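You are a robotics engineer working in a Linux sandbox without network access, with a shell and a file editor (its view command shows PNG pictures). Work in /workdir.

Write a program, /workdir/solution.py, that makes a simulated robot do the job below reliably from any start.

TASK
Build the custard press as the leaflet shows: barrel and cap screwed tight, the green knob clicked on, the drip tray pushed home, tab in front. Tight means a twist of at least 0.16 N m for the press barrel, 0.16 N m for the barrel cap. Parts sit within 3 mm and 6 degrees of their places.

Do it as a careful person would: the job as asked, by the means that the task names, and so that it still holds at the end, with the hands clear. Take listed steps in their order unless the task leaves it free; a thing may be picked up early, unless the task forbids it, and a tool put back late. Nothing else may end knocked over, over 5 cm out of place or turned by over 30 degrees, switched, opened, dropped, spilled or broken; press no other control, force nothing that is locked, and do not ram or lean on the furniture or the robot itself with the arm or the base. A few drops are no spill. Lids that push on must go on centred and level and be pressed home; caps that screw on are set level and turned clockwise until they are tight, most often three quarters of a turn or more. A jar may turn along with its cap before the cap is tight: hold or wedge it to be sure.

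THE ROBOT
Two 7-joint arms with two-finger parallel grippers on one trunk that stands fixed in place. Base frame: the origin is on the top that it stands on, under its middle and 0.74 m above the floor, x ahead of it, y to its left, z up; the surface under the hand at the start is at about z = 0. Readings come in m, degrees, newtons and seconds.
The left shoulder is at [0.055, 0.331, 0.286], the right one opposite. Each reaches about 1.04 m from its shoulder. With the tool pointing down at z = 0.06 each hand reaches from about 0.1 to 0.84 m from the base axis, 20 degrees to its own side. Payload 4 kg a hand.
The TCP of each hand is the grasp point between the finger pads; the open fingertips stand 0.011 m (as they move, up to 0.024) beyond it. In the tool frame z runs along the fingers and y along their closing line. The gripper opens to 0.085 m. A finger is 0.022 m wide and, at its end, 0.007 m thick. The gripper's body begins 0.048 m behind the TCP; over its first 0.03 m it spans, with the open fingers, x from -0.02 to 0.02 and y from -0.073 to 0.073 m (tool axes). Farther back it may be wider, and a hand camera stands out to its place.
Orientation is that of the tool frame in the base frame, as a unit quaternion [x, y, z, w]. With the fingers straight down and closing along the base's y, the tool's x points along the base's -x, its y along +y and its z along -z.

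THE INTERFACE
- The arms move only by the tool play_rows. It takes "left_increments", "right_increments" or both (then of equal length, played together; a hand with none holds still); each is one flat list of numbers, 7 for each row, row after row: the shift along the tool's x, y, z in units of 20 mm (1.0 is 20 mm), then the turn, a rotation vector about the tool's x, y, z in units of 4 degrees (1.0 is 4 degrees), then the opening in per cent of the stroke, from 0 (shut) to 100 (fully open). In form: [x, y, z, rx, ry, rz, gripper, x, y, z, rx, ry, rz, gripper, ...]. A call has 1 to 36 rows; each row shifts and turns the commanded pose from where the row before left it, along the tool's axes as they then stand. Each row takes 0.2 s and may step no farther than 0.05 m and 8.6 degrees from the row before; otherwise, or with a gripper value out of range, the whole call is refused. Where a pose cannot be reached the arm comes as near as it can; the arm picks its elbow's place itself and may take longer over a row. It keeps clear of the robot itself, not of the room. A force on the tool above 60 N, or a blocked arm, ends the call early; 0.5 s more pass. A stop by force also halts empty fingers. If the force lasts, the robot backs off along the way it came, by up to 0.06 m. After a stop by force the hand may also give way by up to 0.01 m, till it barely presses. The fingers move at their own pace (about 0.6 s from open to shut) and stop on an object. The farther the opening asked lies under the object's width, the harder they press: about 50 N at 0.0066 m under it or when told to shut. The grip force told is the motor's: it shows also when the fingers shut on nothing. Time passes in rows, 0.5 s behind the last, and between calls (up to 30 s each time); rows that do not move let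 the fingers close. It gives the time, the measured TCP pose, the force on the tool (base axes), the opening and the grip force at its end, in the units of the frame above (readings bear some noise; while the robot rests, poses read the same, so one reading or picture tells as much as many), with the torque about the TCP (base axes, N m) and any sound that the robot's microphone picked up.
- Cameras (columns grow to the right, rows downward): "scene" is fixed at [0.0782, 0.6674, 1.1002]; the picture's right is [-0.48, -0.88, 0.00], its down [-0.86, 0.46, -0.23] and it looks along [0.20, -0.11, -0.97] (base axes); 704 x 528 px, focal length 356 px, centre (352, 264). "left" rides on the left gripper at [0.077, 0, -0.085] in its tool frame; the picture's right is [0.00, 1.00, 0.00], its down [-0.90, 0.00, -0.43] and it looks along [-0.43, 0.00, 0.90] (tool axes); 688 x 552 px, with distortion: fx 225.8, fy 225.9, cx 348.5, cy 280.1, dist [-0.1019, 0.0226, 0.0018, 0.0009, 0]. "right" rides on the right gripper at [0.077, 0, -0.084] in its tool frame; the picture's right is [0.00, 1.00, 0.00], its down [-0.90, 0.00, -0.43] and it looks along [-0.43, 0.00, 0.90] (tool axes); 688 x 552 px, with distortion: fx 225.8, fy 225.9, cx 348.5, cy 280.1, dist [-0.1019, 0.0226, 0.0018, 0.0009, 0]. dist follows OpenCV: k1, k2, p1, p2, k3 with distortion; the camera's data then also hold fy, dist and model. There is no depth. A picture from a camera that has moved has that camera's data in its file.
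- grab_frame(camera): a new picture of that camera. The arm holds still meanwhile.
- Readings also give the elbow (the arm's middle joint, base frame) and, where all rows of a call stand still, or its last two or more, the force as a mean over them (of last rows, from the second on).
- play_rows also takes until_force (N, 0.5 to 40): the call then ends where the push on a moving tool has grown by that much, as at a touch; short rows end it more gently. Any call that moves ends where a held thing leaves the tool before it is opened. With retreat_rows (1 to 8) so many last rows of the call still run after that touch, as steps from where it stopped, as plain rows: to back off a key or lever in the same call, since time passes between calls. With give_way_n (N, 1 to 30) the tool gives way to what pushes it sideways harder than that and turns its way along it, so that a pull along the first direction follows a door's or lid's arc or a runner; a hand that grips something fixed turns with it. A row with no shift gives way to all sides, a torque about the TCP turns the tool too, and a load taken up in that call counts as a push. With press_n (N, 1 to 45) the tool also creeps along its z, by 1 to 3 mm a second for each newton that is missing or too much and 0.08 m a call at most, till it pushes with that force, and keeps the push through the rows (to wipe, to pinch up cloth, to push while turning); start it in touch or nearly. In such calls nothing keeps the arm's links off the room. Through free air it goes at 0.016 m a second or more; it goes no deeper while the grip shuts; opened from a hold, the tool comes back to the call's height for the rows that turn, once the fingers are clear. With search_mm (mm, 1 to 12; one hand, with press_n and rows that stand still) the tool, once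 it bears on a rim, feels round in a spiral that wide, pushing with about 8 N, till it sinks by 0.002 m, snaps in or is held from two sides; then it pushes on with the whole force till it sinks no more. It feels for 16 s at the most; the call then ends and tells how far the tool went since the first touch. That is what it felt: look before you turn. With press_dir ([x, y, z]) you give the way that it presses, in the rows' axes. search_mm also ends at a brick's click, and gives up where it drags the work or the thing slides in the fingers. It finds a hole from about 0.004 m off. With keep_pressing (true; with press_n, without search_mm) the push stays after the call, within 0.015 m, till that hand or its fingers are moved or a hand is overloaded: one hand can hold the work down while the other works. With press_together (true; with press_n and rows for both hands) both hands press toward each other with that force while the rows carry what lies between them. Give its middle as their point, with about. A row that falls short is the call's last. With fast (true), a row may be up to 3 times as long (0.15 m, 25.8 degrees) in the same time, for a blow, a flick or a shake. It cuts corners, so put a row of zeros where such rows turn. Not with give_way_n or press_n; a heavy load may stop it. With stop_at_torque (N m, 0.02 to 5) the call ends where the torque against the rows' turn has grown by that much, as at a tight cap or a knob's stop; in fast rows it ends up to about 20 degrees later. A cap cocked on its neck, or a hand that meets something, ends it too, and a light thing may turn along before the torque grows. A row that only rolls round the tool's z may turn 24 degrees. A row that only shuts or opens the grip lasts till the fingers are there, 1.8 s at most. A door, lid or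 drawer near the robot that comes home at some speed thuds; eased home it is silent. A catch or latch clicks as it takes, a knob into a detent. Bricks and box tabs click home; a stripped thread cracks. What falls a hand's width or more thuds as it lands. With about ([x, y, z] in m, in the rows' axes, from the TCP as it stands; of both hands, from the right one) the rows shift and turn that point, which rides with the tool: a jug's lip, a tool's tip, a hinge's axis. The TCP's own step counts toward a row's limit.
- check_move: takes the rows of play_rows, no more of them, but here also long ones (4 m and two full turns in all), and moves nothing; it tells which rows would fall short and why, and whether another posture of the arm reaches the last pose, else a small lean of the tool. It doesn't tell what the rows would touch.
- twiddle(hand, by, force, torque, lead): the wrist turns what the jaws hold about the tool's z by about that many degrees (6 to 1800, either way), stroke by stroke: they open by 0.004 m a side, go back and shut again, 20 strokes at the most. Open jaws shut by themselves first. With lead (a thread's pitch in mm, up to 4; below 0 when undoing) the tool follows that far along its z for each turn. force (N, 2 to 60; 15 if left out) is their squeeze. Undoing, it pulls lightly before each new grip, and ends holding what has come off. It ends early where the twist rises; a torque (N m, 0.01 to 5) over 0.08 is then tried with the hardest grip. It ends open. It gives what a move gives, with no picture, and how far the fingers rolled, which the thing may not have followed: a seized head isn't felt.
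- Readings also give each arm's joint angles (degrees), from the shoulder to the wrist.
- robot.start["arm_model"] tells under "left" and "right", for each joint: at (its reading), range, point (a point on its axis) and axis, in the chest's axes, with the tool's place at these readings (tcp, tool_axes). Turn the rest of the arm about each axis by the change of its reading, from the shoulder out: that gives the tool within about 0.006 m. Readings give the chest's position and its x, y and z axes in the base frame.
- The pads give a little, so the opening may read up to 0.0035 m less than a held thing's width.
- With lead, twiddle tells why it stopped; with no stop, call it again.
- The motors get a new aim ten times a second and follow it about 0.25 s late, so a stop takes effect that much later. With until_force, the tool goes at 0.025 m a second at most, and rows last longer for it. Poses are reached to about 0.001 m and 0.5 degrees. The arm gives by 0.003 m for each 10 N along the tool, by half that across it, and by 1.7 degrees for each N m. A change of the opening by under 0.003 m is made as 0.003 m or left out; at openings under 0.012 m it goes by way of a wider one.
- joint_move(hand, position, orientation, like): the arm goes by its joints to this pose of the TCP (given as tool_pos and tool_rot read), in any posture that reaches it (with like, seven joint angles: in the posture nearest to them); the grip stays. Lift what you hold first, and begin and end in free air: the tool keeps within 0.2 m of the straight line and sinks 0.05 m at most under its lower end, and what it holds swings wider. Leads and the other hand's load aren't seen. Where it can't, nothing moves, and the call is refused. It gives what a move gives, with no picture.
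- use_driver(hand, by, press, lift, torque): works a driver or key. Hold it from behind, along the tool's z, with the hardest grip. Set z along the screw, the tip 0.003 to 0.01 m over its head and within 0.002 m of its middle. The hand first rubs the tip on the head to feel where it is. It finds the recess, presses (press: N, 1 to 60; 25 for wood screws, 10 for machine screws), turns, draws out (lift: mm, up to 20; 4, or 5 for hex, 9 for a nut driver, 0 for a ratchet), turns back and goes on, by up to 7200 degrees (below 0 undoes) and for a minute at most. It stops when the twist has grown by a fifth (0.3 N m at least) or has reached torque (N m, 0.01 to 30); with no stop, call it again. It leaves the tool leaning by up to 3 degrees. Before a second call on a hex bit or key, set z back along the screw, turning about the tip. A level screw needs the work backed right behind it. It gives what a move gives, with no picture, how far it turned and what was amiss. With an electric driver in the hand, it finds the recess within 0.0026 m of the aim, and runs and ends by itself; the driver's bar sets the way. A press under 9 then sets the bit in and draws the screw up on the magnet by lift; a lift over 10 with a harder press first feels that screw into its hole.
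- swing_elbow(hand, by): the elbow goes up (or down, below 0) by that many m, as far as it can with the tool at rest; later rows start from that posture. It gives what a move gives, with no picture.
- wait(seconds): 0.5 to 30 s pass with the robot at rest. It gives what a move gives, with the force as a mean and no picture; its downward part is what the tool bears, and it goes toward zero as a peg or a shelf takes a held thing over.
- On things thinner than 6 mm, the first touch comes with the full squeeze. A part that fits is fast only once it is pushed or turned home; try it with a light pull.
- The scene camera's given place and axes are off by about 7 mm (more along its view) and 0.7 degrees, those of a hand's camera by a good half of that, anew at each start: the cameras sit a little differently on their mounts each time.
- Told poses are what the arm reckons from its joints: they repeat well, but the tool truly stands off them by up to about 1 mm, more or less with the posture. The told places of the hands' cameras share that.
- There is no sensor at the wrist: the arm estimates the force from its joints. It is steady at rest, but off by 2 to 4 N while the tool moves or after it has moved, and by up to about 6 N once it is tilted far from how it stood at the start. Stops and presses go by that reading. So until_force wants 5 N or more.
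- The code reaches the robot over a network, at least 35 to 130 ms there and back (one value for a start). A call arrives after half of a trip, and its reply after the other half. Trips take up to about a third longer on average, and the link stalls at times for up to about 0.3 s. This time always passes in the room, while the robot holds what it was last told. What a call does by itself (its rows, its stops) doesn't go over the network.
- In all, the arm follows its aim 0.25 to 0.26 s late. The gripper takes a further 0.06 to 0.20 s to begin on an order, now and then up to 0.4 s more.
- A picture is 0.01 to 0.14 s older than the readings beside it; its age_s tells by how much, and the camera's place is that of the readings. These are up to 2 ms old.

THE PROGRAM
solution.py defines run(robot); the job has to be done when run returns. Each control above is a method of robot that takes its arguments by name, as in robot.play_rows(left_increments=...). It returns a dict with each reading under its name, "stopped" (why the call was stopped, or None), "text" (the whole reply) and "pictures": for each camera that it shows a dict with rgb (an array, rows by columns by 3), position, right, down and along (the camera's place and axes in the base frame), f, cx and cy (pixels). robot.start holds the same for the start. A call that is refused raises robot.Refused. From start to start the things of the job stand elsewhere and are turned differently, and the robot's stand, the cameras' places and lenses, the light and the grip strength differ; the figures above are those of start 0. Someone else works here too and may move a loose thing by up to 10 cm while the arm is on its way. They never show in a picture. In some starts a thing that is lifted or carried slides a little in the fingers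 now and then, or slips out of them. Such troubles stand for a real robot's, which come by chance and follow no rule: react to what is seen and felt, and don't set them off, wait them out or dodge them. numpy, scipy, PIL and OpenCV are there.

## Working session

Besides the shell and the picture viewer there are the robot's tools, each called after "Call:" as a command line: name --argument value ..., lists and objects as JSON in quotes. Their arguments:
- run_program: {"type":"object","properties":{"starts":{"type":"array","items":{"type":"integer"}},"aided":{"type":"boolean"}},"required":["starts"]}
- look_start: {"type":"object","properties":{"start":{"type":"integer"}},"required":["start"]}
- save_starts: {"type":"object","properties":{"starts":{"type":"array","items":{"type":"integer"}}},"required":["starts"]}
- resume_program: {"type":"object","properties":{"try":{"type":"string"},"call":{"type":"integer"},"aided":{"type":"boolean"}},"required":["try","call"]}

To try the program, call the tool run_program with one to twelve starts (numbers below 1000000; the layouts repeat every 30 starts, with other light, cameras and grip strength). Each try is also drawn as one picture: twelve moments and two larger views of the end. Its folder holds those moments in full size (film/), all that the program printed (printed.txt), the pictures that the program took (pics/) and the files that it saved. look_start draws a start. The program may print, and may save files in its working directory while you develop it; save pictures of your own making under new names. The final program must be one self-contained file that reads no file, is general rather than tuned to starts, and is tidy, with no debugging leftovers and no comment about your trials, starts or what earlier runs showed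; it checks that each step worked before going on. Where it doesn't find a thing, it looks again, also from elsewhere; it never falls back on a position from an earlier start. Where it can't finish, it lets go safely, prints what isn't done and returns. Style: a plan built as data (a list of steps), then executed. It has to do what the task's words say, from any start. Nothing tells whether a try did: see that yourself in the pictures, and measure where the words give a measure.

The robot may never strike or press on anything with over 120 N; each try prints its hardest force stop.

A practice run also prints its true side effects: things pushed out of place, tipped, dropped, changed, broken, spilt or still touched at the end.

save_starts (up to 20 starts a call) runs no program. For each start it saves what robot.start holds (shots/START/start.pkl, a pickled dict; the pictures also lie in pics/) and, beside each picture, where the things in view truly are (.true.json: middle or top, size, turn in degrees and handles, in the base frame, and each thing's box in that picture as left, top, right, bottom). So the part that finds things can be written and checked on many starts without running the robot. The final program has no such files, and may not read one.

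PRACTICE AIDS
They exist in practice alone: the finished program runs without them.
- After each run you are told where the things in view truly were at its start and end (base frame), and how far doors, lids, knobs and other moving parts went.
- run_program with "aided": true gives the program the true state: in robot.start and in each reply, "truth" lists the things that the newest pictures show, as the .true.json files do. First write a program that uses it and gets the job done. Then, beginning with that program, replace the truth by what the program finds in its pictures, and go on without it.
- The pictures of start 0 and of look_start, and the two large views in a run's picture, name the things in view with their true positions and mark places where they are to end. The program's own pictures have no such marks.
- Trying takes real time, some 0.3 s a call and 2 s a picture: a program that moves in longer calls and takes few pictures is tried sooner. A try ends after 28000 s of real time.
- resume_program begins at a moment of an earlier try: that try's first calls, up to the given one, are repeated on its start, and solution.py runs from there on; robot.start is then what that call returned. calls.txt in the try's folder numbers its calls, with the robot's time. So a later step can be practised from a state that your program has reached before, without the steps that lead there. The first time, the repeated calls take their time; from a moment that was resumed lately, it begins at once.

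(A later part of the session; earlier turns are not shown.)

```bash
cd /workdir && cat src/10_geometry.py src/20_shape.py src/30_parts.py src/50_arm.py
```

```text
import contextlib
import copy
import itertools
import re
from collections import namedtuple
from functools import cached_property

import cv2
import numpy as np
from numpy.linalg import inv, norm
from scipy.spatial.transform import Rotation

# ----------------------------------------------------------------------------
# Geometry. Poses are 4 x 4 matrices; lengths are in m and angles in degrees.
# ----------------------------------------------------------------------------

MM = 0.001
X, Y, Z = np.eye(3)


def unit(v):
    v = np.asarray(v, float)
    return v / np.maximum(norm(v, axis=-1, keepdims=True), 1e-12)


def frame(position=(0, 0, 0), axes=np.eye(3)):
    pose = np.eye(4)
    pose[:3, :3], pose[:3, 3] = axes, position
    return pose


def shift(x=0.0, y=0.0, z=0.0):
    return frame((x, y, z))


def turn(axis, degrees):
    return frame(axes=cv2.Rodrigues(unit(axis) * np.radians(degrees))[0])


def nudge(six):
    """The pose for a shift (m) and a rotation vector (degrees)."""
    return frame(six[:3], cv2.Rodrigues(np.radians(np.asarray(six[3:], float)))[0])


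def carry(pose, points):
    return np.asarray(points, float) @ pose[:3, :3].T + pose[:3, 3]


def heading(v):
    return np.degrees(np.arctan2(v[1], v[0]))


def toward(degrees):
    return np.array([np.cos(np.radians(degrees)), np.sin(np.radians(degrees)), 0.0])


def wrap(degrees):
    return (degrees + 180) % 360 - 180


def angle(a, b):
    return np.degrees(np.arccos(np.clip(unit(a) @ unit(b), -1, 1)))


def rotation_between(a, b):
    """The rotation vector (degrees, in the axes of a) that turns pose a into pose b."""
    return Rotation.from_matrix(a[:3, :3].T @ b[:3, :3]).as_rotvec(degrees=True)


def between(a, b, share):
    pose = a @ nudge([0, 0, 0, *(rotation_between(a, b) * share)])
    pose[:3, 3] = a[:3, 3] + share * (b[:3, 3] - a[:3, 3])
    return pose


def pointing_down(position, yaw, pitch=0.0):
    """A tool pose with its camera toward yaw; a positive pitch leans the hand that way."""
    return frame(position) @ turn(Z, yaw) @ turn(Y, pitch) @ turn(X, 180)


class Shape:
    """A solid, given in mm: an outline (r, z) turned about z, and boxes.

    Upright bores (x, y, r, floor) and cuts (a point and the outward normal) take away from the boxes.
    Its marks are the edges that a picture shows: circles (x, y, r, z), lines (two points)
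    and the flanks of turned surfaces (two outline points).
    """

    GRID = 0.25 * MM

    def __init__(self, outline=(), boxes=(), bores=(), cuts=(), circles=(), lines=(), flanks=()):
        self.outline = np.reshape(outline, (-1, 2)) * MM
        self.boxes = np.reshape(boxes, (-1, 3, 2)) * MM
        self.bores = np.reshape(bores, (-1, 4)) * MM
        self.cuts = np.reshape(cuts, (-1, 2, 3)) * MM
        self.circles = np.reshape(circles, (-1, 4)) * MM
        self.lines = np.reshape(lines, (-1, 2, 3)) * MM
        self.flanks = np.reshape(flanks, (-1, 2, 2)) * MM

    @cached_property
    def section(self):
        """Signed distances to the outline, on a grid over r and z."""
        low = self.outline[:, 1].min() - 0.02
        size = ((self.outline.max(0) - [0, low] + 0.02) / self.GRID).astype(int)
        mask = np.zeros(size[::-1], np.uint8)
        corners = (self.outline - [0, low]) / self.GRID
        cv2.fillPoly(mask, [np.round(corners).astype(np.int32)], 1)
        outer, inner = (cv2.distanceTransform(m, cv2.DIST_L2, 5) for m in (1 - mask, mask))
        return low, np.where(mask, 1 - inner, outer) * self.GRID

    @cached_property
    def skin(self):
        """Points spread over the surface."""
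        points = [np.zeros((0, 3))]
        for a, b in zip(self.outline, np.roll(self.outline, -1, 0)):
            for radius, z in np.linspace(a, b, int(norm(b - a) / 0.007) + 1, False):
                turns = np.linspace(0, 2 * np.pi, 4 * int(radius / 0.005) + 4, False)
                points.append(np.c_[radius * np.cos(turns), radius * np.sin(turns), z + 0 * turns])
        for box in self.boxes:
            step = max(0.01, np.ptp(box, axis=1).max() / 12)
            points.append(list(itertools.product(*(np.linspace(lo, hi, int((hi - lo) / step) + 2) for lo, hi in box))))
        points = np.vstack(points)
        return points[np.abs(self.distance(points)) < 0.6 * MM]

    @cached_property
    def middle(self):
        return (self.skin.min(0) + self.skin.max(0)) / 2

    @cached_property
    def radius(self):
        return norm(self.skin - self.middle, axis=1).max()

    def distance(self, points):
        """How far points lie outside the solid (below 0: inside)."""
        x, y, z = np.moveaxis(points, -1, 0)
        gap = np.full(x.shape, np.inf)
        for box in self.boxes:
            dx, dy, dz = (np.maximum(lo - c, c - hi) for c, (lo, hi) in zip((x, y, z), box))
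            out = np.sqrt(np.maximum(dx, 0) ** 2 + np.maximum(dy, 0) ** 2 + np.maximum(dz, 0) ** 2)
            gap = np.minimum(gap, out + np.minimum(np.maximum(np.maximum(dx, dy), dz), 0))
        for bx, by, radius, floor in self.bores:
            gap = np.maximum(gap, np.minimum(radius - np.hypot(x - bx, y - by), z - floor))
        for point, normal in self.cuts:
            gap = np.maximum(gap, (points - point) @ unit(normal))
        if len(self.outline):
            low, table = self.section
            row, col = (z - low) / self.GRID, np.hypot(x, y) / self.GRID
            i, j = np.clip(row, 0, table.shape[0] - 1), np.minimum(col, table.shape[1] - 1)
            near = table[(i + 0.5).astype(int), (j + 0.5).astype(int)]
            gap = np.minimum(gap, near + np.hypot(row - i, col - j) * self.GRID)
        return gap

    def hides(self, points, eye):
        """Which of the points this solid hides from the eye."""
        rays = unit(eye - points)
        along = ((self.middle - points) * rays).sum(1)
        chord = np.sqrt(np.maximum(self.radius ** 2 - norm(self.middle - points, axis=1) ** 2 + along ** 2, 0))
        run, end = np.maximum(along - chord, 0.8 * MM), np.minimum(along + chord, norm(eye - points, axis=1))
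        hidden = np.zeros(len(points), bool)
        while len(live := np.flatnonzero((run < end) & ~hidden)):
            gap = self.distance(points[live, None] + rays[live, None] * (run[live, None] + [0, MM, 2 * MM])[..., None])
            hidden[live] = gap.min(1) < -0.15 * MM
            run[live] += 2 * MM + np.maximum(gap[:, 2], MM)
        return hidden

    def marks(self, eye, spacing):
        """Points on the edges as seen from the eye, and the edges' directions there."""
        points, tangents = [], []
        for x, y, radius, z in self.circles:
            a = np.linspace(0, 2 * np.pi, max(10, int(2 * np.pi * radius / spacing)), False)
            points.append(np.c_[x + radius * np.cos(a), y + radius * np.sin(a), z + 0 * a])
            tangents.append(np.c_[-np.sin(a), np.cos(a), 0 * a])
        lines = list(self.lines)
        for (r0, z0), (r1, z1) in self.flanks:
            cosine = (r0 + (r1 - r0) * (eye[2] - z0) / (z1 - z0)) / max(norm(eye[:2]), MM)
            for side in (-1, 1) if abs(cosine) < 0.97 else ():
                out = toward(heading(eye) + side * np.degrees(np.arccos(cosine)))
                lines.append((out * r0 + Z * z0, out * r1 + Z * z1))
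        for a, b in lines:
            count = max(1, int(norm(b - a) / spacing))
            points.append(a + np.outer((np.arange(count) + 0.5) / count, b - a))
            tangents.append(np.tile(unit(b - a), (count, 1)))
        return np.vstack(points), np.vstack(tangents)


def rim(x0, x1, y0, y1, heights, inset=0.0):
    """The four sides of a level rectangle at these heights, each shortened by inset at both ends."""
    return ([((x0 + inset, y, z), (x1 - inset, y, z)) for y in (y0, y1) for z in heights]
            + [((x, y0 + inset, z), (x, y1 - inset, z)) for x in (x0, x1) for z in heights])


def rings(*corners):
    return [(0, 0, r, z) for r, z in corners]
# ----------------------------------------------------------------------------
# The things of the job. Sizes in this section are in mm.
# ----------------------------------------------------------------------------

class Part:
    """A kind of thing: its shape and colour, the tilts it can rest at and where it is held.

    A pinch is a point (x, y, z), the yaw of the hand there, the width between the pads
    and how far the fingertips should reach past the point. Paint is some points that show its colour.
    """

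    def __init__(self, name, shape, colour, pinches=(), tilts=(0,), paint=()):
        self.name, self.shape, self.colour, self.pinches, self.tilts = name, shape, colour, pinches, tilts
        self.round = not len(shape.boxes)
        self.paint = np.multiply(paint, MM) if paint else np.random.default_rng(0).permutation(shape.skin)[:80]

    def resting(self, tilt):
        """The pose on the table at this tilt, with the part's middle over the origin."""
        pose = turn(Y, tilt) @ frame(-self.shape.middle * [not self.round, not self.round, 1])
        return shift(z=-carry(pose, self.shape.skin)[:, 2].min()) @ pose


def nozzle(name, colour):
    return Part(name, Shape(
        outline=[(6, 0), (8, 0), (14, 12), (14, 25), (23.5, 25), (23.5, 33), (15, 33), (15, 36), (11, 36), (11, 12)],
        circles=rings((23.5, 33), (23.5, 25), (15, 36), (11, 36), (8, 0)),
        flanks=[((8, 0), (14, 12)), ((14, 12), (14, 25)), ((23.5, 25), (23.5, 33))]),
        colour, pinches=[(0, 0, 31, 0, 47, 6)], tilts=(0, 58, 180))


STEEL_NOZZLE, BLUE_NOZZLE = nozzle("steel nozzle", "grey"), nozzle("blue nozzle", "blue")

STAND = Part("stand", Shape(
    outline=[(15.5, 60), (22.9, 60), (22.9, 74), (15.5, 74)],
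    boxes=[((-61.8, 74.8), (-99.7, 49.7), (0, 11.5)), ((-54, 116), (-36, 36), (58.5, 66)),
           ((-52, -42), (-30, 30), (10, 59)), ((42, 52), (-30, 30), (10, 59)),
           ((-45.5, -40.6), (-61, 30), (10, 18)), ((40.6, 45.5), (-61, 30), (10, 18)),
           ((-39, 39), (36, 41), (10, 20))],
    bores=[(0, 0, 15.5, 30), (86, 0, 14.6, 30)],
    circles=[*rings((22.9, 74), (15.5, 74)), (86, 0, 14.6, 66)],
    lines=[*rim(-61.8, 74.8, -99.7, 49.7, (0, 11.5), 4), *rim(-54, 116, -36, 36, (58.5, 66), 4)]), "cream")

TRAY = Part("drip tray", Shape(
    boxes=[((-38.3, 38.3), (-40.6, 40.6), (0, 1.8)), ((-15.4, 15.4), (-43.8, -41), (0, 35.8)),
           ((-38.3, -36.5), (-40.6, 40.6), (0, 14)), ((36.5, 38.3), (-40.6, 40.6), (0, 14)),
           ((-38.3, 38.3), (-40.6, -38.8), (0, 14)), ((-38.3, 38.3), (38.8, 40.6), (0, 14))],
    lines=[*rim(-38.3, 38.3, -40.6, 40.6, [14], 5), *rim(-37.1, 37.1, -39.4, 39.4, [1.8], 4),
           *rim(-15.4, 15.4, -43.8, -41, [35.8]), *[((x, -40.6, 15), (x, -40.6, 35)) for x in (-15.4, 15.4)]]),
    "grey", pinches=[(0, -42.5, 30, yaw, 31 if yaw % 180 else 4, 9) for yaw in (90, 0, 270, 180)])
TAB_FACE = shift(0, -43.8 * MM, 20 * MM)

RING = Part("seal ring", Shape(
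    outline=[(16, 0), (23.4, 0), (23.4, 6), (16, 6)],
    circles=rings((23.4, 6), (23.4, 0), (16, 6), (16, 0))), "red", pinches=[(0, 0, 3, 0, 41.5, 6)])

BARREL = Part("barrel", Shape(
    outline=[(25.5, 0), (29.8, 0), (29.8, 28), (23.4, 28), (23.4, 86), (24, 86), (24, 95), (21.2, 95), (21.2, 21),
             (25.5, 21)],
    circles=rings((29.8, 0), (25.5, 0), (29.8, 28), (24, 95), (21.2, 95)),
    flanks=[((29.8, 0), (29.8, 28)), ((23.4, 28), (23.4, 86))]),
    "grey", pinches=[(0, 0, 72, 0, 48, 12), (0, 0, 16, 0, 60, 8)], tilts=(0, 95, 180))

PISTON = Part("piston", Shape(
    outline=[(0, 0), (20.3, 0), (20.3, 13.2), (5, 13.2), (5, 124), (0, 124)],
    circles=rings((20.3, 0), (20.3, 13.2), (5, 124)), flanks=[((20.3, 0), (20.3, 13.2)), ((5, 15), (5, 124))]),
    "grey", pinches=[(0, 0, 108, 0, 10, 12), (0, 0, 55, 0, 10, 8)], tilts=(0, 98),
    paint=[*(r * toward(a) + 9 * Z for r in (11, 19) for a in range(0, 360, 30)), *(z * Z for z in (40, 80, 122))])

CAP = Part("barrel cap", Shape(
    outline=[(25.5, 0), (29.3, 0), (29.3, 17.8), (6.1, 17.8), (6.1, 13), (25.5, 13)],
    circles=rings((29.3, 0), (25.5, 0), (29.3, 17.8), (6.1, 17.8), (6.1, 13)), flanks=[((29.3, 0), (29.3, 17.8))]),
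    "black", pinches=[(0, 0, 14, 0, 59, 9)], tilts=(0, 90, 180))

COLLAR = Part("collar", Shape(
    outline=[(5.6, 0), (11.8, 0), (11.8, 20), (5.6, 20)],
    circles=rings((11.8, 0), (11.8, 20), (5.6, 20), (5.6, 0)), flanks=[((11.8, 0), (11.8, 20))]),
    "orange", pinches=[(0, 0, 14, 0, 24, 8)], tilts=(0, 90))

KNOB = Part("knob", Shape(
    outline=[(5.2, 0), (11.6, 0), (11.6, 15), (21, 18.5), (21, 28), (16, 32), (0, 32), (0, 14), (5.2, 14)],
    circles=rings((11.6, 0), (5.2, 0), (21, 18.5), (21, 28)), flanks=[((11.6, 0), (11.6, 15)), ((21, 18.5), (21, 28))]),
    "green", pinches=[(0, 0, 25, 0, 42, 7)], tilts=(0, 64, 180))

HOLDER = Part("ring holder", Shape(
    outline=[(0, 30), (19.5, 30), (19.5, 43), (14, 43), (14, 46), (0, 46)],
    boxes=[((-100, 100), (-30, 30), (0, 35.2))],
    circles=[(x, 0, 15.6, 35.2) for x in (-68, 68)], lines=rim(-100, 100, -30, 30, [35.2], 3)), "wood")

LEAFLET = Part("leaflet", Shape(
    boxes=[((-211, 211), (-94, 110), (0, 268))], cuts=[((0, -94, 0), (0, -100, 53))],
    lines=[((-205, -94, 0), (205, -94, 0)), *[((x, -94, 0), (x, -41, 100)) for x in (-211, 211)]]),
    "paper", paint=[(x, -94 + 0.53 * z, z) for x in range(-200, 201, 25) for z in (8, 32, 64)])
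LEAFLET_FRONT = MM * np.array([(x, -104, 0) for x in range(-200, 201, 25)]
                              + [(x, y, 0) for x in (-221, 221) for y in (-90, -75, -60, -45)])

ARM_BASE = Shape(outline=[(0, 0), (47, 0), (47, 280), (0, 280)])
POLE = Shape(outline=[(0, 0), (45, 0), (45, 800), (0, 800)])
POLE_FOOT = Shape(outline=[(0, 0), (62, 0), (62, 30), (45, 110), (0, 110)])
WALL = Shape(boxes=[((-900, 900), (130, 400), (0, 900))])


# ----------------------------------------------------------------------------
# The arms
# ----------------------------------------------------------------------------

STROKE = 0.085


def fingertip(width):
    """How far the fingertips stand beyond the TCP at this opening."""
    return np.sqrt(0.057 ** 2 - (width / 2 - 0.005) ** 2) - 0.0325


def hand_spheres(width):
    """Spheres (x, y, z, radius; tool axes) that cover the pads, and those that cover the rest."""
    tip, half, knuckle = fingertip(width) / MM, width / 2 / MM, 50 + 130 * width
    pads = [(x, half + y, tip - 1.5, 1.5) for x in (-9.5, -3, 3, 9.5) for y in (1.5, 5.5)]
    pads += [(x, half + 7, tip - back, 7) for x in (-4.5, 4.5) for back in (10, 20, 30)]
    body = [(x, y, z, 13) for x in (-8, 8) for y, z in
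            ((half + 14, tip - 46), ((half + 14 + knuckle) / 2, tip / 2 - 53), (knuckle, -60), (knuckle, -80))]
    body += [(0, 14, -68, 22), (-42, 4, -98, 21), (82, 8, -98, 21), (58, 28, -148, 28), (52, 0, -125, 28)]
    body += [(0, 0, -z, 42 if z < 200 else 48) for z in range(115, 330, 35)]
    return [np.vstack([group, np.multiply(group, [1, -1, 1, 1])]) * MM for group in (pads, body)]


class Arm:
    """One arm with its gripper: what it can reach, and how it is moved."""

    def __init__(self, link, name):
        self.link, self.name = link, name
        model = link.readings["arm_model"][name]
        joints = np.array(model["point"]) + link.readings["chest position"]
        self.shoulder = np.r_[joints[0, :2], joints[1, 2]]
        self.upper, self.fore = norm(joints[3] - joints[1]), norm(joints[5] - joints[3])
        self.hand = norm(np.array(model["tcp"]) - model["point"][5])
        self.aim = self.pose
        self.opening = self.width

    def reading(self, what):
        return np.array(self.link.readings[f"{self.name}_{what}"], float)

    @property
    def pose(self):
        return frame(self.reading("tool_pos"), Rotation.from_quat(self.reading("tool_rot")).as_matrix())

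    @property
    def width(self):
        return float(self.reading("gripper_width"))

    def bones(self, poses):
        """Elbow and wrist for tool poses, with the elbow straight above the arm's line."""
        wrist = poses[..., :3, 3] - self.hand * poses[..., :3, 2]
        span = np.clip(norm(wrist - self.shoulder, axis=-1, keepdims=True), 0.15, self.upper + self.fore)
        out = unit(wrist - self.shoulder)
        along = (self.upper ** 2 - self.fore ** 2 + span ** 2) / (2 * span)
        rise = np.sqrt(np.maximum(self.upper ** 2 - along ** 2, 0))
        return self.shoulder + along * out + rise * unit(Z - out * out[..., 2:]), wrist

    def strain(self, poses):
        """For tool poses: near 0 in an easy posture, above 1 beyond the joints' ranges."""
        elbow, wrist = self.bones(poses)
        span = norm(wrist - self.shoulder, axis=-1)
        forearm, tool = unit(wrist - elbow), poses[..., :3, 2]
        side = unit(np.cross(wrist - self.shoulder, Z))
        hinge = unit(np.cross(tool, forearm) + 0.3 * side)
        bend, swivel, roll = (np.degrees(np.arccos(np.clip((a * b).sum(-1), -1, 1)))
                              for a, b in ((forearm, tool), (hinge, side), (hinge, poses[..., :3, 1])))
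        out = wrist[..., :2] - self.shoulder[:2]
        bearing = np.abs(np.degrees(np.arctan2(out[..., 1], out[..., 0])))
        return np.max([(0.29 - span) / 0.036, (span - 0.66) / 0.058, (0.22 - norm(out, axis=-1)) / 0.06,
                       (bearing - 100) / 35, (bend - 95) / 17, (30 - bend) / 35, (swivel - 40) / 50,
                       (roll - 90) / 62, 0 * span], axis=0)

    def polar(self, pose):
        """A tool pose as the wrist's bearing, radius and height and the tool's yaw and leans."""
        wrist = self.bones(pose)[1] - self.shoulder
        yaw, roll, pitch = Rotation.from_matrix((pose @ turn(X, 180))[:3, :3]).as_euler("ZXY", True)
        bearing = heading(wrist)
        return np.array([bearing, norm(wrist[:2]), pose[2, 3], wrap(yaw - bearing), roll, pitch])

    def unpolar(self, values):
        bearing, radius, height, yaw, roll, pitch = values
        pose = turn(Z, yaw + bearing) @ turn(X, roll) @ turn(Y, pitch) @ turn(X, 180)
        pose[:3, 3] = self.shoulder + radius * toward(bearing) + self.hand * pose[:3, 2]
        pose[2, 3] = height
        return pose

    def swing(self, start, goal, count=12):
        """Poses from start to goal that go round the arm's base and unwind the wrist."""
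        first = self.polar(start)
        wound = self.reading("joint angles")[[4, 6]].sum() * (-1 if self.name == "left" else 1)
        first[3] = wound + wrap(first[3] - wound)
        return [self.unpolar(v) for v in np.linspace(first, self.polar(goal), count)]

    def rows(self, path, step, spin):
        """The rows that take the commanded pose along the path, easing in and out."""
        path = [self.aim, *path]
        lengths = [max(norm(b[:3, 3] - a[:3, 3]) / step, norm(rotation_between(a, b)) / spin, 1e-6)
                   for a, b in zip(path, path[1:])]
        marks = np.r_[0, np.cumsum(lengths)]
        count = np.arange(np.ceil(marks[-1]) + 2 * (marks[-1] > 1.5 and step > 0.005))
        pace = np.minimum(1, np.minimum(count + 1, count[::-1] + 1) / 3) if step > 0.005 else count * 0 + 1
        rows, last = [], self.aim
        for mark in np.cumsum(pace) / pace.sum() * marks[-1]:
            i = min(np.searchsorted(marks, mark), len(lengths))
            pose = between(path[i - 1], path[i], (mark - marks[i - 1]) / lengths[i - 1])
            rows.append([*(inv(last) @ pose)[:3, 3] / 0.02, *rotation_between(last, pose) / 4, self.percent])
            last = pose
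        return rows

    @property
    def percent(self):
        return float(np.clip(100 * self.opening / STROKE, 0, 100))

    def play(self, rows, **options):
        """Play rows; tells whether they ran to their end."""
        for first in range(0, len(rows), 36):
            flat = [float(v) for row in rows[first:first + 36] for v in row]
            if self.link.call("play_rows", **{f"{self.name}_increments": flat}, **options)["stopped"]:
                return False
        return True

    def follow(self, path, step=0.035, spin=7.5, **options):
        """Move through the poses; tells whether the tool got to the last one."""
        done = self.play(self.rows(path, step, spin), **options)
        pose, goal = self.pose, path[-1]
        there = norm(pose[:3, 3] - goal[:3, 3]) < 0.005 and norm(rotation_between(pose, goal)) < 2
        self.aim = goal if done and there else pose
        return done and there

    def raise_elbow(self):
        """Bring the elbow back up if it has drifted aside; tells whether it had."""
        drifted = self.bones(self.pose)[0][2] - self.reading("elbow")[2] > 0.025
        if drifted:
            self.link.call("swing_elbow", hand=self.name, by=0.4)
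            self.aim = self.pose
        return drifted

    def untwist(self):
        """Turn the upper arm back if it has wound round its own axis. This needs free air."""
        joints, (bearing, _, _, yaw, _, _) = self.reading("joint angles"), self.polar(self.aim)
        if abs(joints[2]) > 55:
            with contextlib.suppress(self.link.robot.Refused):
                self.link.call("joint_move", hand=self.name, position=self.aim[:3, 3].tolist(),
                               orientation=Rotation.from_matrix(self.aim[:3, :3]).as_quat().tolist(),
                               like=np.array([-bearing, 10, 0, joints[3], 0, joints[5], -yaw]).tolist())

    def set_opening(self, width):
        self.opening = width
        self.play([[0] * 6 + [self.percent]])

    def press(self, force, rows, **options):
        """Push straight down with this force for so many rows."""
        down = [float(v) for v in -self.aim[2, :3]]
        self.play([[0] * 6 + [self.percent]] * rows, press_n=force, press_dir=down, **options)
        self.aim = self.pose

    def twiddle(self, **options):
        """Turn what the jaws hold; tells why it stopped."""
        stopped = self.link.call("twiddle", hand=self.name, **options)["stopped"]
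        self.aim, self.opening = self.pose, self.width
        return stopped or ""


class Link:
    """The robot, with its newest readings and the sounds that it has heard."""

    def __init__(self, robot):
        self.robot, self.readings, self.heard = robot, dict(robot.start), ""

    def call(self, control, **arguments):
        reply = getattr(self.robot, control)(**arguments)
        self.readings.update(reply)
        self.heard += " ".join(re.findall(r"heard:(.*)", reply["text"]))
        return reply
```

```bash
cd /workdir && cat src/60_planner.py src/80_plan.py dev/trace.py
```

```text
# ----------------------------------------------------------------------------
# Choosing grips and ways. A load is a held part with its pose in the tool's frame.
# ----------------------------------------------------------------------------

HOVER = 0.06
FROM_ABOVE = [shift(z=share * HOVER) for share in (0.3, 0.65, 1)]
EYE = np.array([0.077, 0, -0.085])

Grip = namedtuple("Grip", "cost pose width opening")
Transfer = namedtuple("Transfer", "cost grip pick target")
Goal = namedtuple("Goal", "poses approach steepest")


def grips(part):
    """The ways to hold a part, the best first, each with the tool's pose in the part's frame."""
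    found = []
    for rank, (x, y, z, yaw, width, reach) in enumerate(part.pinches):
        for pitch, share in itertools.product((0, *range(-155, 160, 10)), (1, 0.35)):
            pose = pointing_down(np.array([x, y, z]) * MM, yaw, pitch) @ shift(z=share * reach * MM - fingertip(width * MM))
            body = hand_spheres(width * MM)[1]
            if (part.shape.distance(carry(pose, body[:, :3])) - body[:, 3]).min() > 2 * MM:
                cost = abs(pitch) / 25 + (pitch != 0) + 4 * (share < 1) + (0, 1.5, 3.5, 1.5)[rank]
                found.append(Grip(cost, pose, width * MM, min(STROKE, (width + 16) * MM)))
    return sorted(found, key=lambda grip: grip.cost)


def spun(part, poses):
    """The poses that are as good as these: a round part may be turned about its axis."""
    return np.array([pose @ turn(Z, spin) for pose in poses for spin in range(0, 360 if part.round else 1, 10)])


def on_table(poses):
    return Goal(poses, FROM_ABOVE, 180)


class Planner:
    """Rates tool poses by reach and by room, among the things whose poses are known."""

    def __init__(self, arm, poses):
        self.arm, self.poses = arm, poses
        self.clutter, self.failed = None, []

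    def solids(self, *skip):
        return [(part.shape, pose) for part, pose in self.poses.items() if part not in skip]

    def room(self, centres, radii, skip=()):
        """The least gap of each set of spheres to the things, up to 0.04 m."""
        solids = self.solids(*skip) + [(POLE, shift(x=-0.05)), (POLE_FOOT, np.eye(4))]
        if LEAFLET in self.poses:
            solids.append((WALL, self.poses[LEAFLET]))
        radii, gaps = np.broadcast_to(radii, centres.shape[:-1]), np.full(centres.shape[:-1], 0.04)
        for shape, pose in solids:
            near = norm(centres - carry(pose, shape.middle), axis=-1) < shape.radius + radii + 0.04
            if near.any():
                gaps[near] = np.minimum(gaps[near], shape.distance(carry(inv(pose), centres[near])) - radii[near])
        return gaps.min(-1)

    def gaps(self, tools, opening, skip=(), load=None):
        """For tool poses: the gaps to the things and to the table, and how deep they go into clutter."""
        spheres = np.vstack(hand_spheres(opening))
        if load:
            skin = carry(load[1], load[0].shape.skin)
            skin = skin[::len(skin) // 80 + 1]
            spheres = np.vstack([spheres, np.c_[skin, np.full(len(skin), 2 * MM)]])
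        centres = np.einsum("nij,kj->nki", tools[:, :3, :3], spheres[:, :3]) + tools[:, None, :3, 3]
        elbow, wrist = self.arm.bones(tools)
        centres = np.concatenate([centres, np.linspace(wrist, elbow, 6, axis=1)[:, 1:4]], 1)
        radii = np.r_[spheres[:, 3], [0.055] * 3]
        depth = self.clutter.depth(centres, radii) if self.clutter else np.zeros(len(tools))
        return self.room(centres, radii, skip), (centres[..., 2] - radii).min(1), depth

    def clearance(self, tool, opening):
        gap, height, depth = self.gaps(tool[None], opening)
        return min(gap[0], height[0] - 0.05) if depth[0] <= 0 else 0

    def rate(self, tools, opening, part=None, approach=FROM_ABOVE):
        """The cost of working at each tool pose, with the way back along the tool and along the approach."""
        stages = [tools @ shift(z=-back) for back in (0, 0.015, 0.035, HOVER)] + [move @ tools for move in approach]
        strain = self.arm.strain(np.array(stages)).max(0)
        cost = np.full(len(tools), np.inf)
        good = (strain < 1) & (tools[:, 2, 2] < 0.1)
        if good.any():
            gap, height, depth = (values.reshape(len(stages), -1) for values in
                                  self.gaps(np.vstack([stage[good] for stage in stages]), opening, (part,)))
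            gap, lean = gap.min(0), 1 + tools[good, 2, 2]
            cost[good] = np.where((gap > 0.5 * MM) & (height.min(0) > 0.5 * MM), 0, np.inf)
            cost[good] += 2 * strain[good] ** 2 + 3 * np.maximum(1 - gap / 0.015, 0) ** 2 + 250 * depth.max(0) + lean
        for pose in self.failed:
            cost += 3 * np.exp(-(norm(tools[:, :3, 3] - pose[:3, 3], axis=1) / 0.02) ** 2
                               - 3 * (1 - np.abs(tools[:, :3, 1] @ pose[:3, 1])))
        return cost

    def placing(self, part, hold, width, goal):
        """For a part held like this: the cost of the best of the goal's poses, and that pose."""
        targets = spun(part, goal.poses)
        costs = self.rate(targets @ hold, width + 0.008, part, goal.approach)
        return costs.min(), targets[costs.argmin()]

    def transfer(self, part, start, goal):
        """The best way to bring the part from this pose to the goal in one grip, or None."""
        best = Transfer(np.inf, None, None, None)
        for grip in grips(part):
            if grip.cost < best.cost and angle(grip.pose[:3, 2], -Z) < goal.steepest + 1:
                picks = spun(part, [start]) @ grip.pose
                costs = grip.cost + self.rate(picks, grip.opening, part)
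                if costs.min() < best.cost:
                    cost, target = self.placing(part, grip.pose, grip.width, goal)
                    if cost + costs.min() < best.cost:
                        best = Transfer(cost + costs.min(), grip, picks[costs.argmin()], target)
        return best if best.grip else None

    def free_spots(self, part, near, count=6):
        """Places on the table with room to set the part down, apart from each other, the best first."""
        spots = np.array([self.arm.shoulder * [1, 1, 0] + radius * toward(bearing)
                          for radius in np.arange(0.25, 0.6, 0.03) for bearing in range(-70, 100, 5)])
        centres, radius = spots[:, None] + 0.01 * Z, 0.06
        room = self.room(centres, radius, (part,)) - self.clutter.depth(centres, radius + 0.03)
        costs = -room + 0.06 * norm(spots - near, axis=1) + 0.15 * np.abs(norm(spots - self.arm.shoulder, axis=1) - 0.48)
        costs[room < min(part.shape.radius, 0.055) + 0.012 - radius] = np.inf
        while count and np.isfinite(costs.min()):
            spot, count = spots[costs.argmin()], count - 1
            costs[norm(spots - spot, axis=1) < 0.07] = np.inf
            yield spot

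    def stopover(self, part, goal):
        """A transfer to a free spot, from where the part gets to the goal or can at least be stood upright."""
        start = self.poses[part]
        for tilt in part.tilts[:2]:
            options = []
            for spot in self.free_spots(part, start[:3, 3]):
                onward = on_table([frame(spot)]) if tilt else goal
                yaws = range(0, 360, 30) if tilt or not part.round else [0]
                for pose in (frame(spot) @ turn(Z, yaw) @ part.resting(tilt) for yaw in yaws):
                    if (second := self.transfer(part, pose, onward)) and (
                            first := self.transfer(part, start, on_table([pose]))):
                        options.append(first._replace(cost=first.cost + second.cost))
                if len(options) > 2:
                    break
            if options:
                return min(options, key=lambda option: option.cost)
        return None

    def push(self, face, stroke):
        """The best pose for the shut fingers at the end of a push on an upright face along its y, or None."""
        pads, tools, costs = hand_spheres(0.0)[0], [], []
        for yaw, back, side in itertools.product(range(0, 360, 30), range(0, 50, 12), range(-45, 46, 15)):
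            tool = turn(Y, side) @ turn(X, back) @ pointing_down((0, 0, 0), yaw) @ shift(z=-fingertip(0))
            centres = carry(tool, pads[:, :3])
            tools.append(face @ shift(y=-(centres[:, 1] + pads[:, 3])[centres[:, 2] < 0.018].max()) @ tool)
            costs.append((back + 1.5 * abs(side)) / 20 + (yaw % 180 != 90) + (yaw % 90 != 0))
        for share in (0, 0.5, 1):
            costs = costs + self.rate(frame(-share * stroke * face[:3, 1]) @ np.array(tools), 0.0, TRAY)
        return tools[costs.argmin()] if np.isfinite(costs.min()) else None

    def route(self, start, goal, opening, load=None, lowest=0.0):
        """A way from start to goal: up, round the arm's base as low as there is room, and down."""
        best, way = np.inf, None
        from_ends = np.minimum(np.arange(25), np.arange(25)[::-1])
        for level in np.arange(min(max(lowest, min(start[2, 3], goal[2, 3])), 0.43), 0.44, 0.02):
            swing = np.array(self.arm.swing(*(shift(z=max(0, level - pose[2, 3])) @ pose for pose in (start, goal)), 25))
            gap, height, depth = self.gaps(swing, opening, load[:1] if load else (), load)
            wanted = np.minimum(0.02, min(gap[0], gap[-1]) + 0.004 * from_ends)
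            lack = max((wanted - MM - gap).max(), (0.01 - height).max(), depth[2:-2].max(),
                       (self.arm.strain(swing).max() - 1.05) / 50)
            if lack < best:
                best, way = lack, [*swing[::2], goal]
            if lack <= 0:
                break
        return way

    def viewpoints(self, point, distance, opening, load=None, skip=()):
        """Tool poses from which the camera has the point in clear sight at about that distance, and their costs."""
        tools = np.array([pointing_down(point, yaw, pitch) @ frame(-EYE - (distance + more) * unit(slant))
                          for slant in ((-0.25, 0, 1), (-0.15, 0.4, 1), (-0.15, -0.4, 1)) for more in (0, 0.08)
                          for pitch in (0, -20, 20) for yaw in range(0, 360, 20)])
        strain = np.maximum(self.arm.strain(tools), self.arm.strain(shift(z=0.03) @ tools))
        tools, strain = tools[strain < 0.9], strain[strain < 0.9]
        gap, height, depth = self.gaps(tools, opening, load[:1] if load else (), load)
        eyes = tools[:, :3, :3] @ EYE + tools[:, :3, 3]
        hidden = sum(shape.hides(carry(inv(pose), eyes), carry(inv(pose), point))
                     for shape, pose in self.solids(*skip) + [(ARM_BASE, frame(self.arm.shoulder * [1, 1, 0]))])
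        costs = (strain ** 2 + 3 * (1 + tools[:, 2, 2]) + 8 * norm(eyes - point, axis=1) + 3 * hidden
                 + 30 * np.maximum(0.135 - height, 0))
        good = (gap > 0.02) & (height > 0.03) & (depth <= 0)
        return tools[good], costs[good], eyes[good]
# ----------------------------------------------------------------------------
# The plan, in the leaflet's order
# ----------------------------------------------------------------------------

# Points are those of a part's underside, in mm in the stand's frame: from the neck's axis on the
# table, x toward the spare hole and y toward the back. A part is lined up by sight at the first two
# points of its way and feels down the last stretch; finish then brings it to its seat. Steepest is the most that the hand
# may lean at that. A part found within catch (mm, degrees) of its place only needs finishing.
Step = namedtuple("Step", "text part way seat finish steepest catch", defaults=(Assembler.let_go, 25, (2.5, 5)))


def down(x, entry, end):
    return [(x, 0, entry + 30), (x, 0, entry + 5), (x, 0, end)]


# The tray goes down between the rails with one side first, and is laid against that rail.
TRAY_WAY = [(0, -92, 66), (0, -80, 36), (2.5, -74, 34, -7), (2.5, -74, 17.5, -7), (-1.4, -74, 17.5, -7), (-1.4, -74, 12)]
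PLAN = [
    Step("drip tray pushed home", TRAY, TRAY_WAY, (0, -5, 11.5), Assembler.push_home, steepest=45, catch=(3, 3)),
    Step("steel nozzle in the neck", STEEL_NOZZLE, down(0, 74, 51), (0, 0, 49), steepest=65),
    Step("blue nozzle in the spare hole", BLUE_NOZZLE, down(86, 66, 43), (86, 0, 41), steepest=65),
    Step("seal ring on the nozzle", RING, down(0, 85, 85.7), (0, 0, 82), Assembler.centre_ring, 35, catch=(10, 25)),
    Step("barrel screwed tight", BARREL, down(0, 88, 70.5), (0, 0, 66.5), Assembler.screw_tight, catch=(5, 5)),
    Step("piston in the barrel", PISTON, down(0, 161.5, 85.5), (0, 0, 88)),
    Step("cap screwed tight", CAP, down(0, 208, 155), (0, 0, 152), Assembler.screw_tight, catch=(5, 5)),
    Step("collar on the rod", COLLAR, down(0, 212, 167.5), (0, 0, 170)),
    Step("knob clicked on", KNOB, down(0, 212, 197), (0, 0, 198), Assembler.click_on, catch=(5, 5)),
]
ATTEMPTS = 6


def persist(worker, action, *arguments):
    """Try an action till it works, clearing up after each failure; tells whether it did."""
    for _ in range(ATTEMPTS):
        try:
            action(*arguments)
            return True
        except (Trouble, worker.link.robot.Refused) as trouble:
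            print(f"Trouble: {trouble}.")
            worker.recover()
    return False


def run(robot):
    worker, done = Assembler(robot), []
    if persist(worker, worker.park_other_arm) and persist(worker, worker.take_stock):
        done = list(itertools.takewhile(lambda step: persist(worker, worker.assemble, step), PLAN))
    persist(worker, worker.withdraw)
    left = [step.text for step in PLAN[len(done):]]
    print("Not done: " + "; ".join(left) + "." if left else "The custard press is built.")
# dev tracing: wraps methods, logs to log.txt, dumps view meta
import resource, os, time, pickle, functools
np.set_printoptions(precision=1, suppress=True, linewidth=200)
cv2.setNumThreads(1)
_J = open('joints.txt', 'w', buffering=1); _F = open('log.txt', 'w', buffering=1); _S = dict(n=0, d=0, w=None, pics=0, last=None)
def _log(*a):
    w = _S['w']; print('[%d p%d %.0fs c%.0f]' % (_S['n'], _S['pics'], w.link.readings['time'] if w else 0, time.process_time()), ' ' * _S['d'], *a, file=_F)
def _rel(T):
    w = _S['w']; U = inv(w.poses[STAND]) @ T if STAND in w.poses else T
    return '%s tilt %.1f' % (U[:3, 3] * 1000, angle(U[:3, 2], Z))
def _ab(p, T): return '%s tilt %.1f yaw %.0f' % (T[:3, 3] * 1000, angle(T[:3, 2], Z), heading(T[:3, 0]))
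def _wrap(cls, name, after=None, before=None, quiet=False):
    f = getattr(cls, name)
    @functools.wraps(f)
    def g(self, *a, **k):
        if isinstance(self, Worker): _S['w'] = self
        tag = ' '.join(x.name if isinstance(x, Part) else x.part.name if hasattr(x, 'way') else '' for x in a).strip()
        pre = before(self, *a, **k) if before else None
        if not quiet: _log(name, tag); _S['d'] += 1
        try: r = f(self, *a, **k)
        except Trouble as e:
            if not quiet or after: _log('!!', name, e)
            raise
        finally:
            if not quiet: _S['d'] -= 1
        if after:
            t = after(self, r, pre, *a, **k)
            if t: _log(name, tag, '->', t)
        return r
    setattr(cls, name, g)
_call = Link.call
def _counted(self, control, **k):
    _S['n'] += 1; r = _call(self, control, **k)
    if control != 'grab_frame':
        print(_S['n'], control, np.round(r['left_joint angles']).astype(int), np.array(r['left_tool_pos']) * 1000, 'w %.1f' % (r['left_gripper_width'] * 1000), 'F', np.array(r['left_ft_force']), np.round(r['right_joint angles']).astype(int) if _S['n'] < 4 else '', file=_J)
        t = [l for l in r['text'].split('\n') if l and not l.startswith(('left_', 'right_', 'chest', 'time', 'left joints'))]
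        if t: _log('  .', control, {a: b for a, b in k.items() if 'incr' not in a and a != 'press_dir'}, t, 'F', np.array(r['left_ft_force']))
    return r
Link.call = _counted
_fit = fit
_FITS = []
def fit(part, *a, **k):
    r = _fit(part, *a, **k); _FITS.append((part, r)); del _FITS[:-60]; return r
_meta = open('views.pkl', 'wb')
def _look(s, v, pre):
    _S['pics'] += 1
    pickle.dump(dict(n=_S['n'], pic={**s.link.readings['pictures']['left'], 'rgb': cv2.imencode('.png', v.rgb)[1]}, tool=v.tool, width=v.width, table=v.table, mount=s.mount,
                     poses={p.name: T for p, T in s.poses.items()}, seated=[p.name for p in s.seated], load=s.load and (s.load[0].name, s.load[1]), truth=s.link.readings.get('truth')), _meta); _meta.flush()
_wrap(Worker, 'look', _look, quiet=True)
for n in ('take_stock', 'survey', 'find'): _wrap(Worker, n)
for n in ('assemble', 'pick', 'set_down', 'push_home', 'centre_ring', 'screw_tight', 'click_on', 'recover'): _wrap(Assembler, n)
_wrap(Worker, 'calibrate', lambda s, r, p, st, v: 'q %.2f mount %s %s stand %s' % (st.quality, s.mount[:3, 3] * 1000, rotation_between(inv(s.arm.pose) @ camera_pose(s.link.readings['pictures']['left']), s.mount) * 10, _ab(STAND, st.pose)), quiet=True)
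_wrap(Worker, 'sightings', lambda s, r, p, part, f: ' | '.join('%.2f %s' % (x.quality, _ab(part, x.pose)) for x in r[:2]) + ' next ' + str([round(float(x.quality), 2) for x in r[2:5]]), quiet=True)
_wrap(Worker, 'locate', lambda s, r, p, part, *a: '%s %s' % (r, _ab(part, s.poses[part]) if r else ''), quiet=True)
_wrap(Worker, 'confirm', lambda s, r, p, part, v, **k: '%s q %.2f moved %s' % (r, max(_FITS[-1][1].quality, 0), (s.poses[part] - p)[:2, 3] * 1000) if not r or _FITS[-1][1].quality < 0.5 or norm((s.poses[part] - p)[:2, 3]) > 0.0009 else None, lambda s, part, v, **k: s.poses[part], quiet=True)
_TN = {'stand':'press stand','piston':'press piston','collar':'portion collar','barrel':'press barrel','knob':'palm knob'}
def _true(part):
    t = _S['w'].link.readings.get('truth') or []
    t = t.get('things', []) if isinstance(t, dict) else t
    return next((x for x in t if x['name'] == _TN.get(part.name, part.name)), None)
def _insp(s, r, p, v):
    part = s.load[0]; T = s.load[1]; t = _true(part)
    d = '%s p%.1f' % ((carry(T, part.shape.middle) - carry(p, part.shape.middle)) * 1000, rotation_between(np.eye(4), T @ inv(p))[1])
    err = '' if not t else 'ERR %s tilt %s' % ((carry(T, part.shape.middle) - carry(inv(v.tool), t['centre'])) * 1000, t['tilt'])
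    return 'q %s took %s at %s %s' % (' '.join('%.2f' % x[1].quality for x in _FITS[1:3]), d, _rel(v.tool @ T), err)
def _pre(s, v): _FITS.clear(); return s.load[1]
_wrap(Assembler, 'inspect', _insp, _pre, quiet=True)
_wrap(Assembler, 'grasp', lambda s, r, p, part, t: 'cost %.1f lean %.0f/%.0f w %.1f held %s' % (t.cost, angle(t.pick[:3, 2], -Z), angle(t.grip.pose[:3, 2], -Z), s.arm.width * 1000, s.load[1][:3, 3] * 1000), quiet=True)
_wrap(Assembler, 'insert', lambda s, r, p, st: _rel(s.arm.pose @ s.load[1]))
_wrap(Arm, 'press', lambda s, r, p, *a, **k: _rel(s.pose @ _S['w'].load[1]) if _S['w'].load else None, quiet=True)
_chk = Assembler.check
def _check(s, step):
    try: _chk(s, step)
    finally: _log('check', step.part.name, *['q %.2f %s' % (x.quality, _rel(x.pose)) for _, x in _FITS[-2:]], 'MB', resource.getrusage(0).ru_maxrss // 1024)
Assembler.check = _check
```

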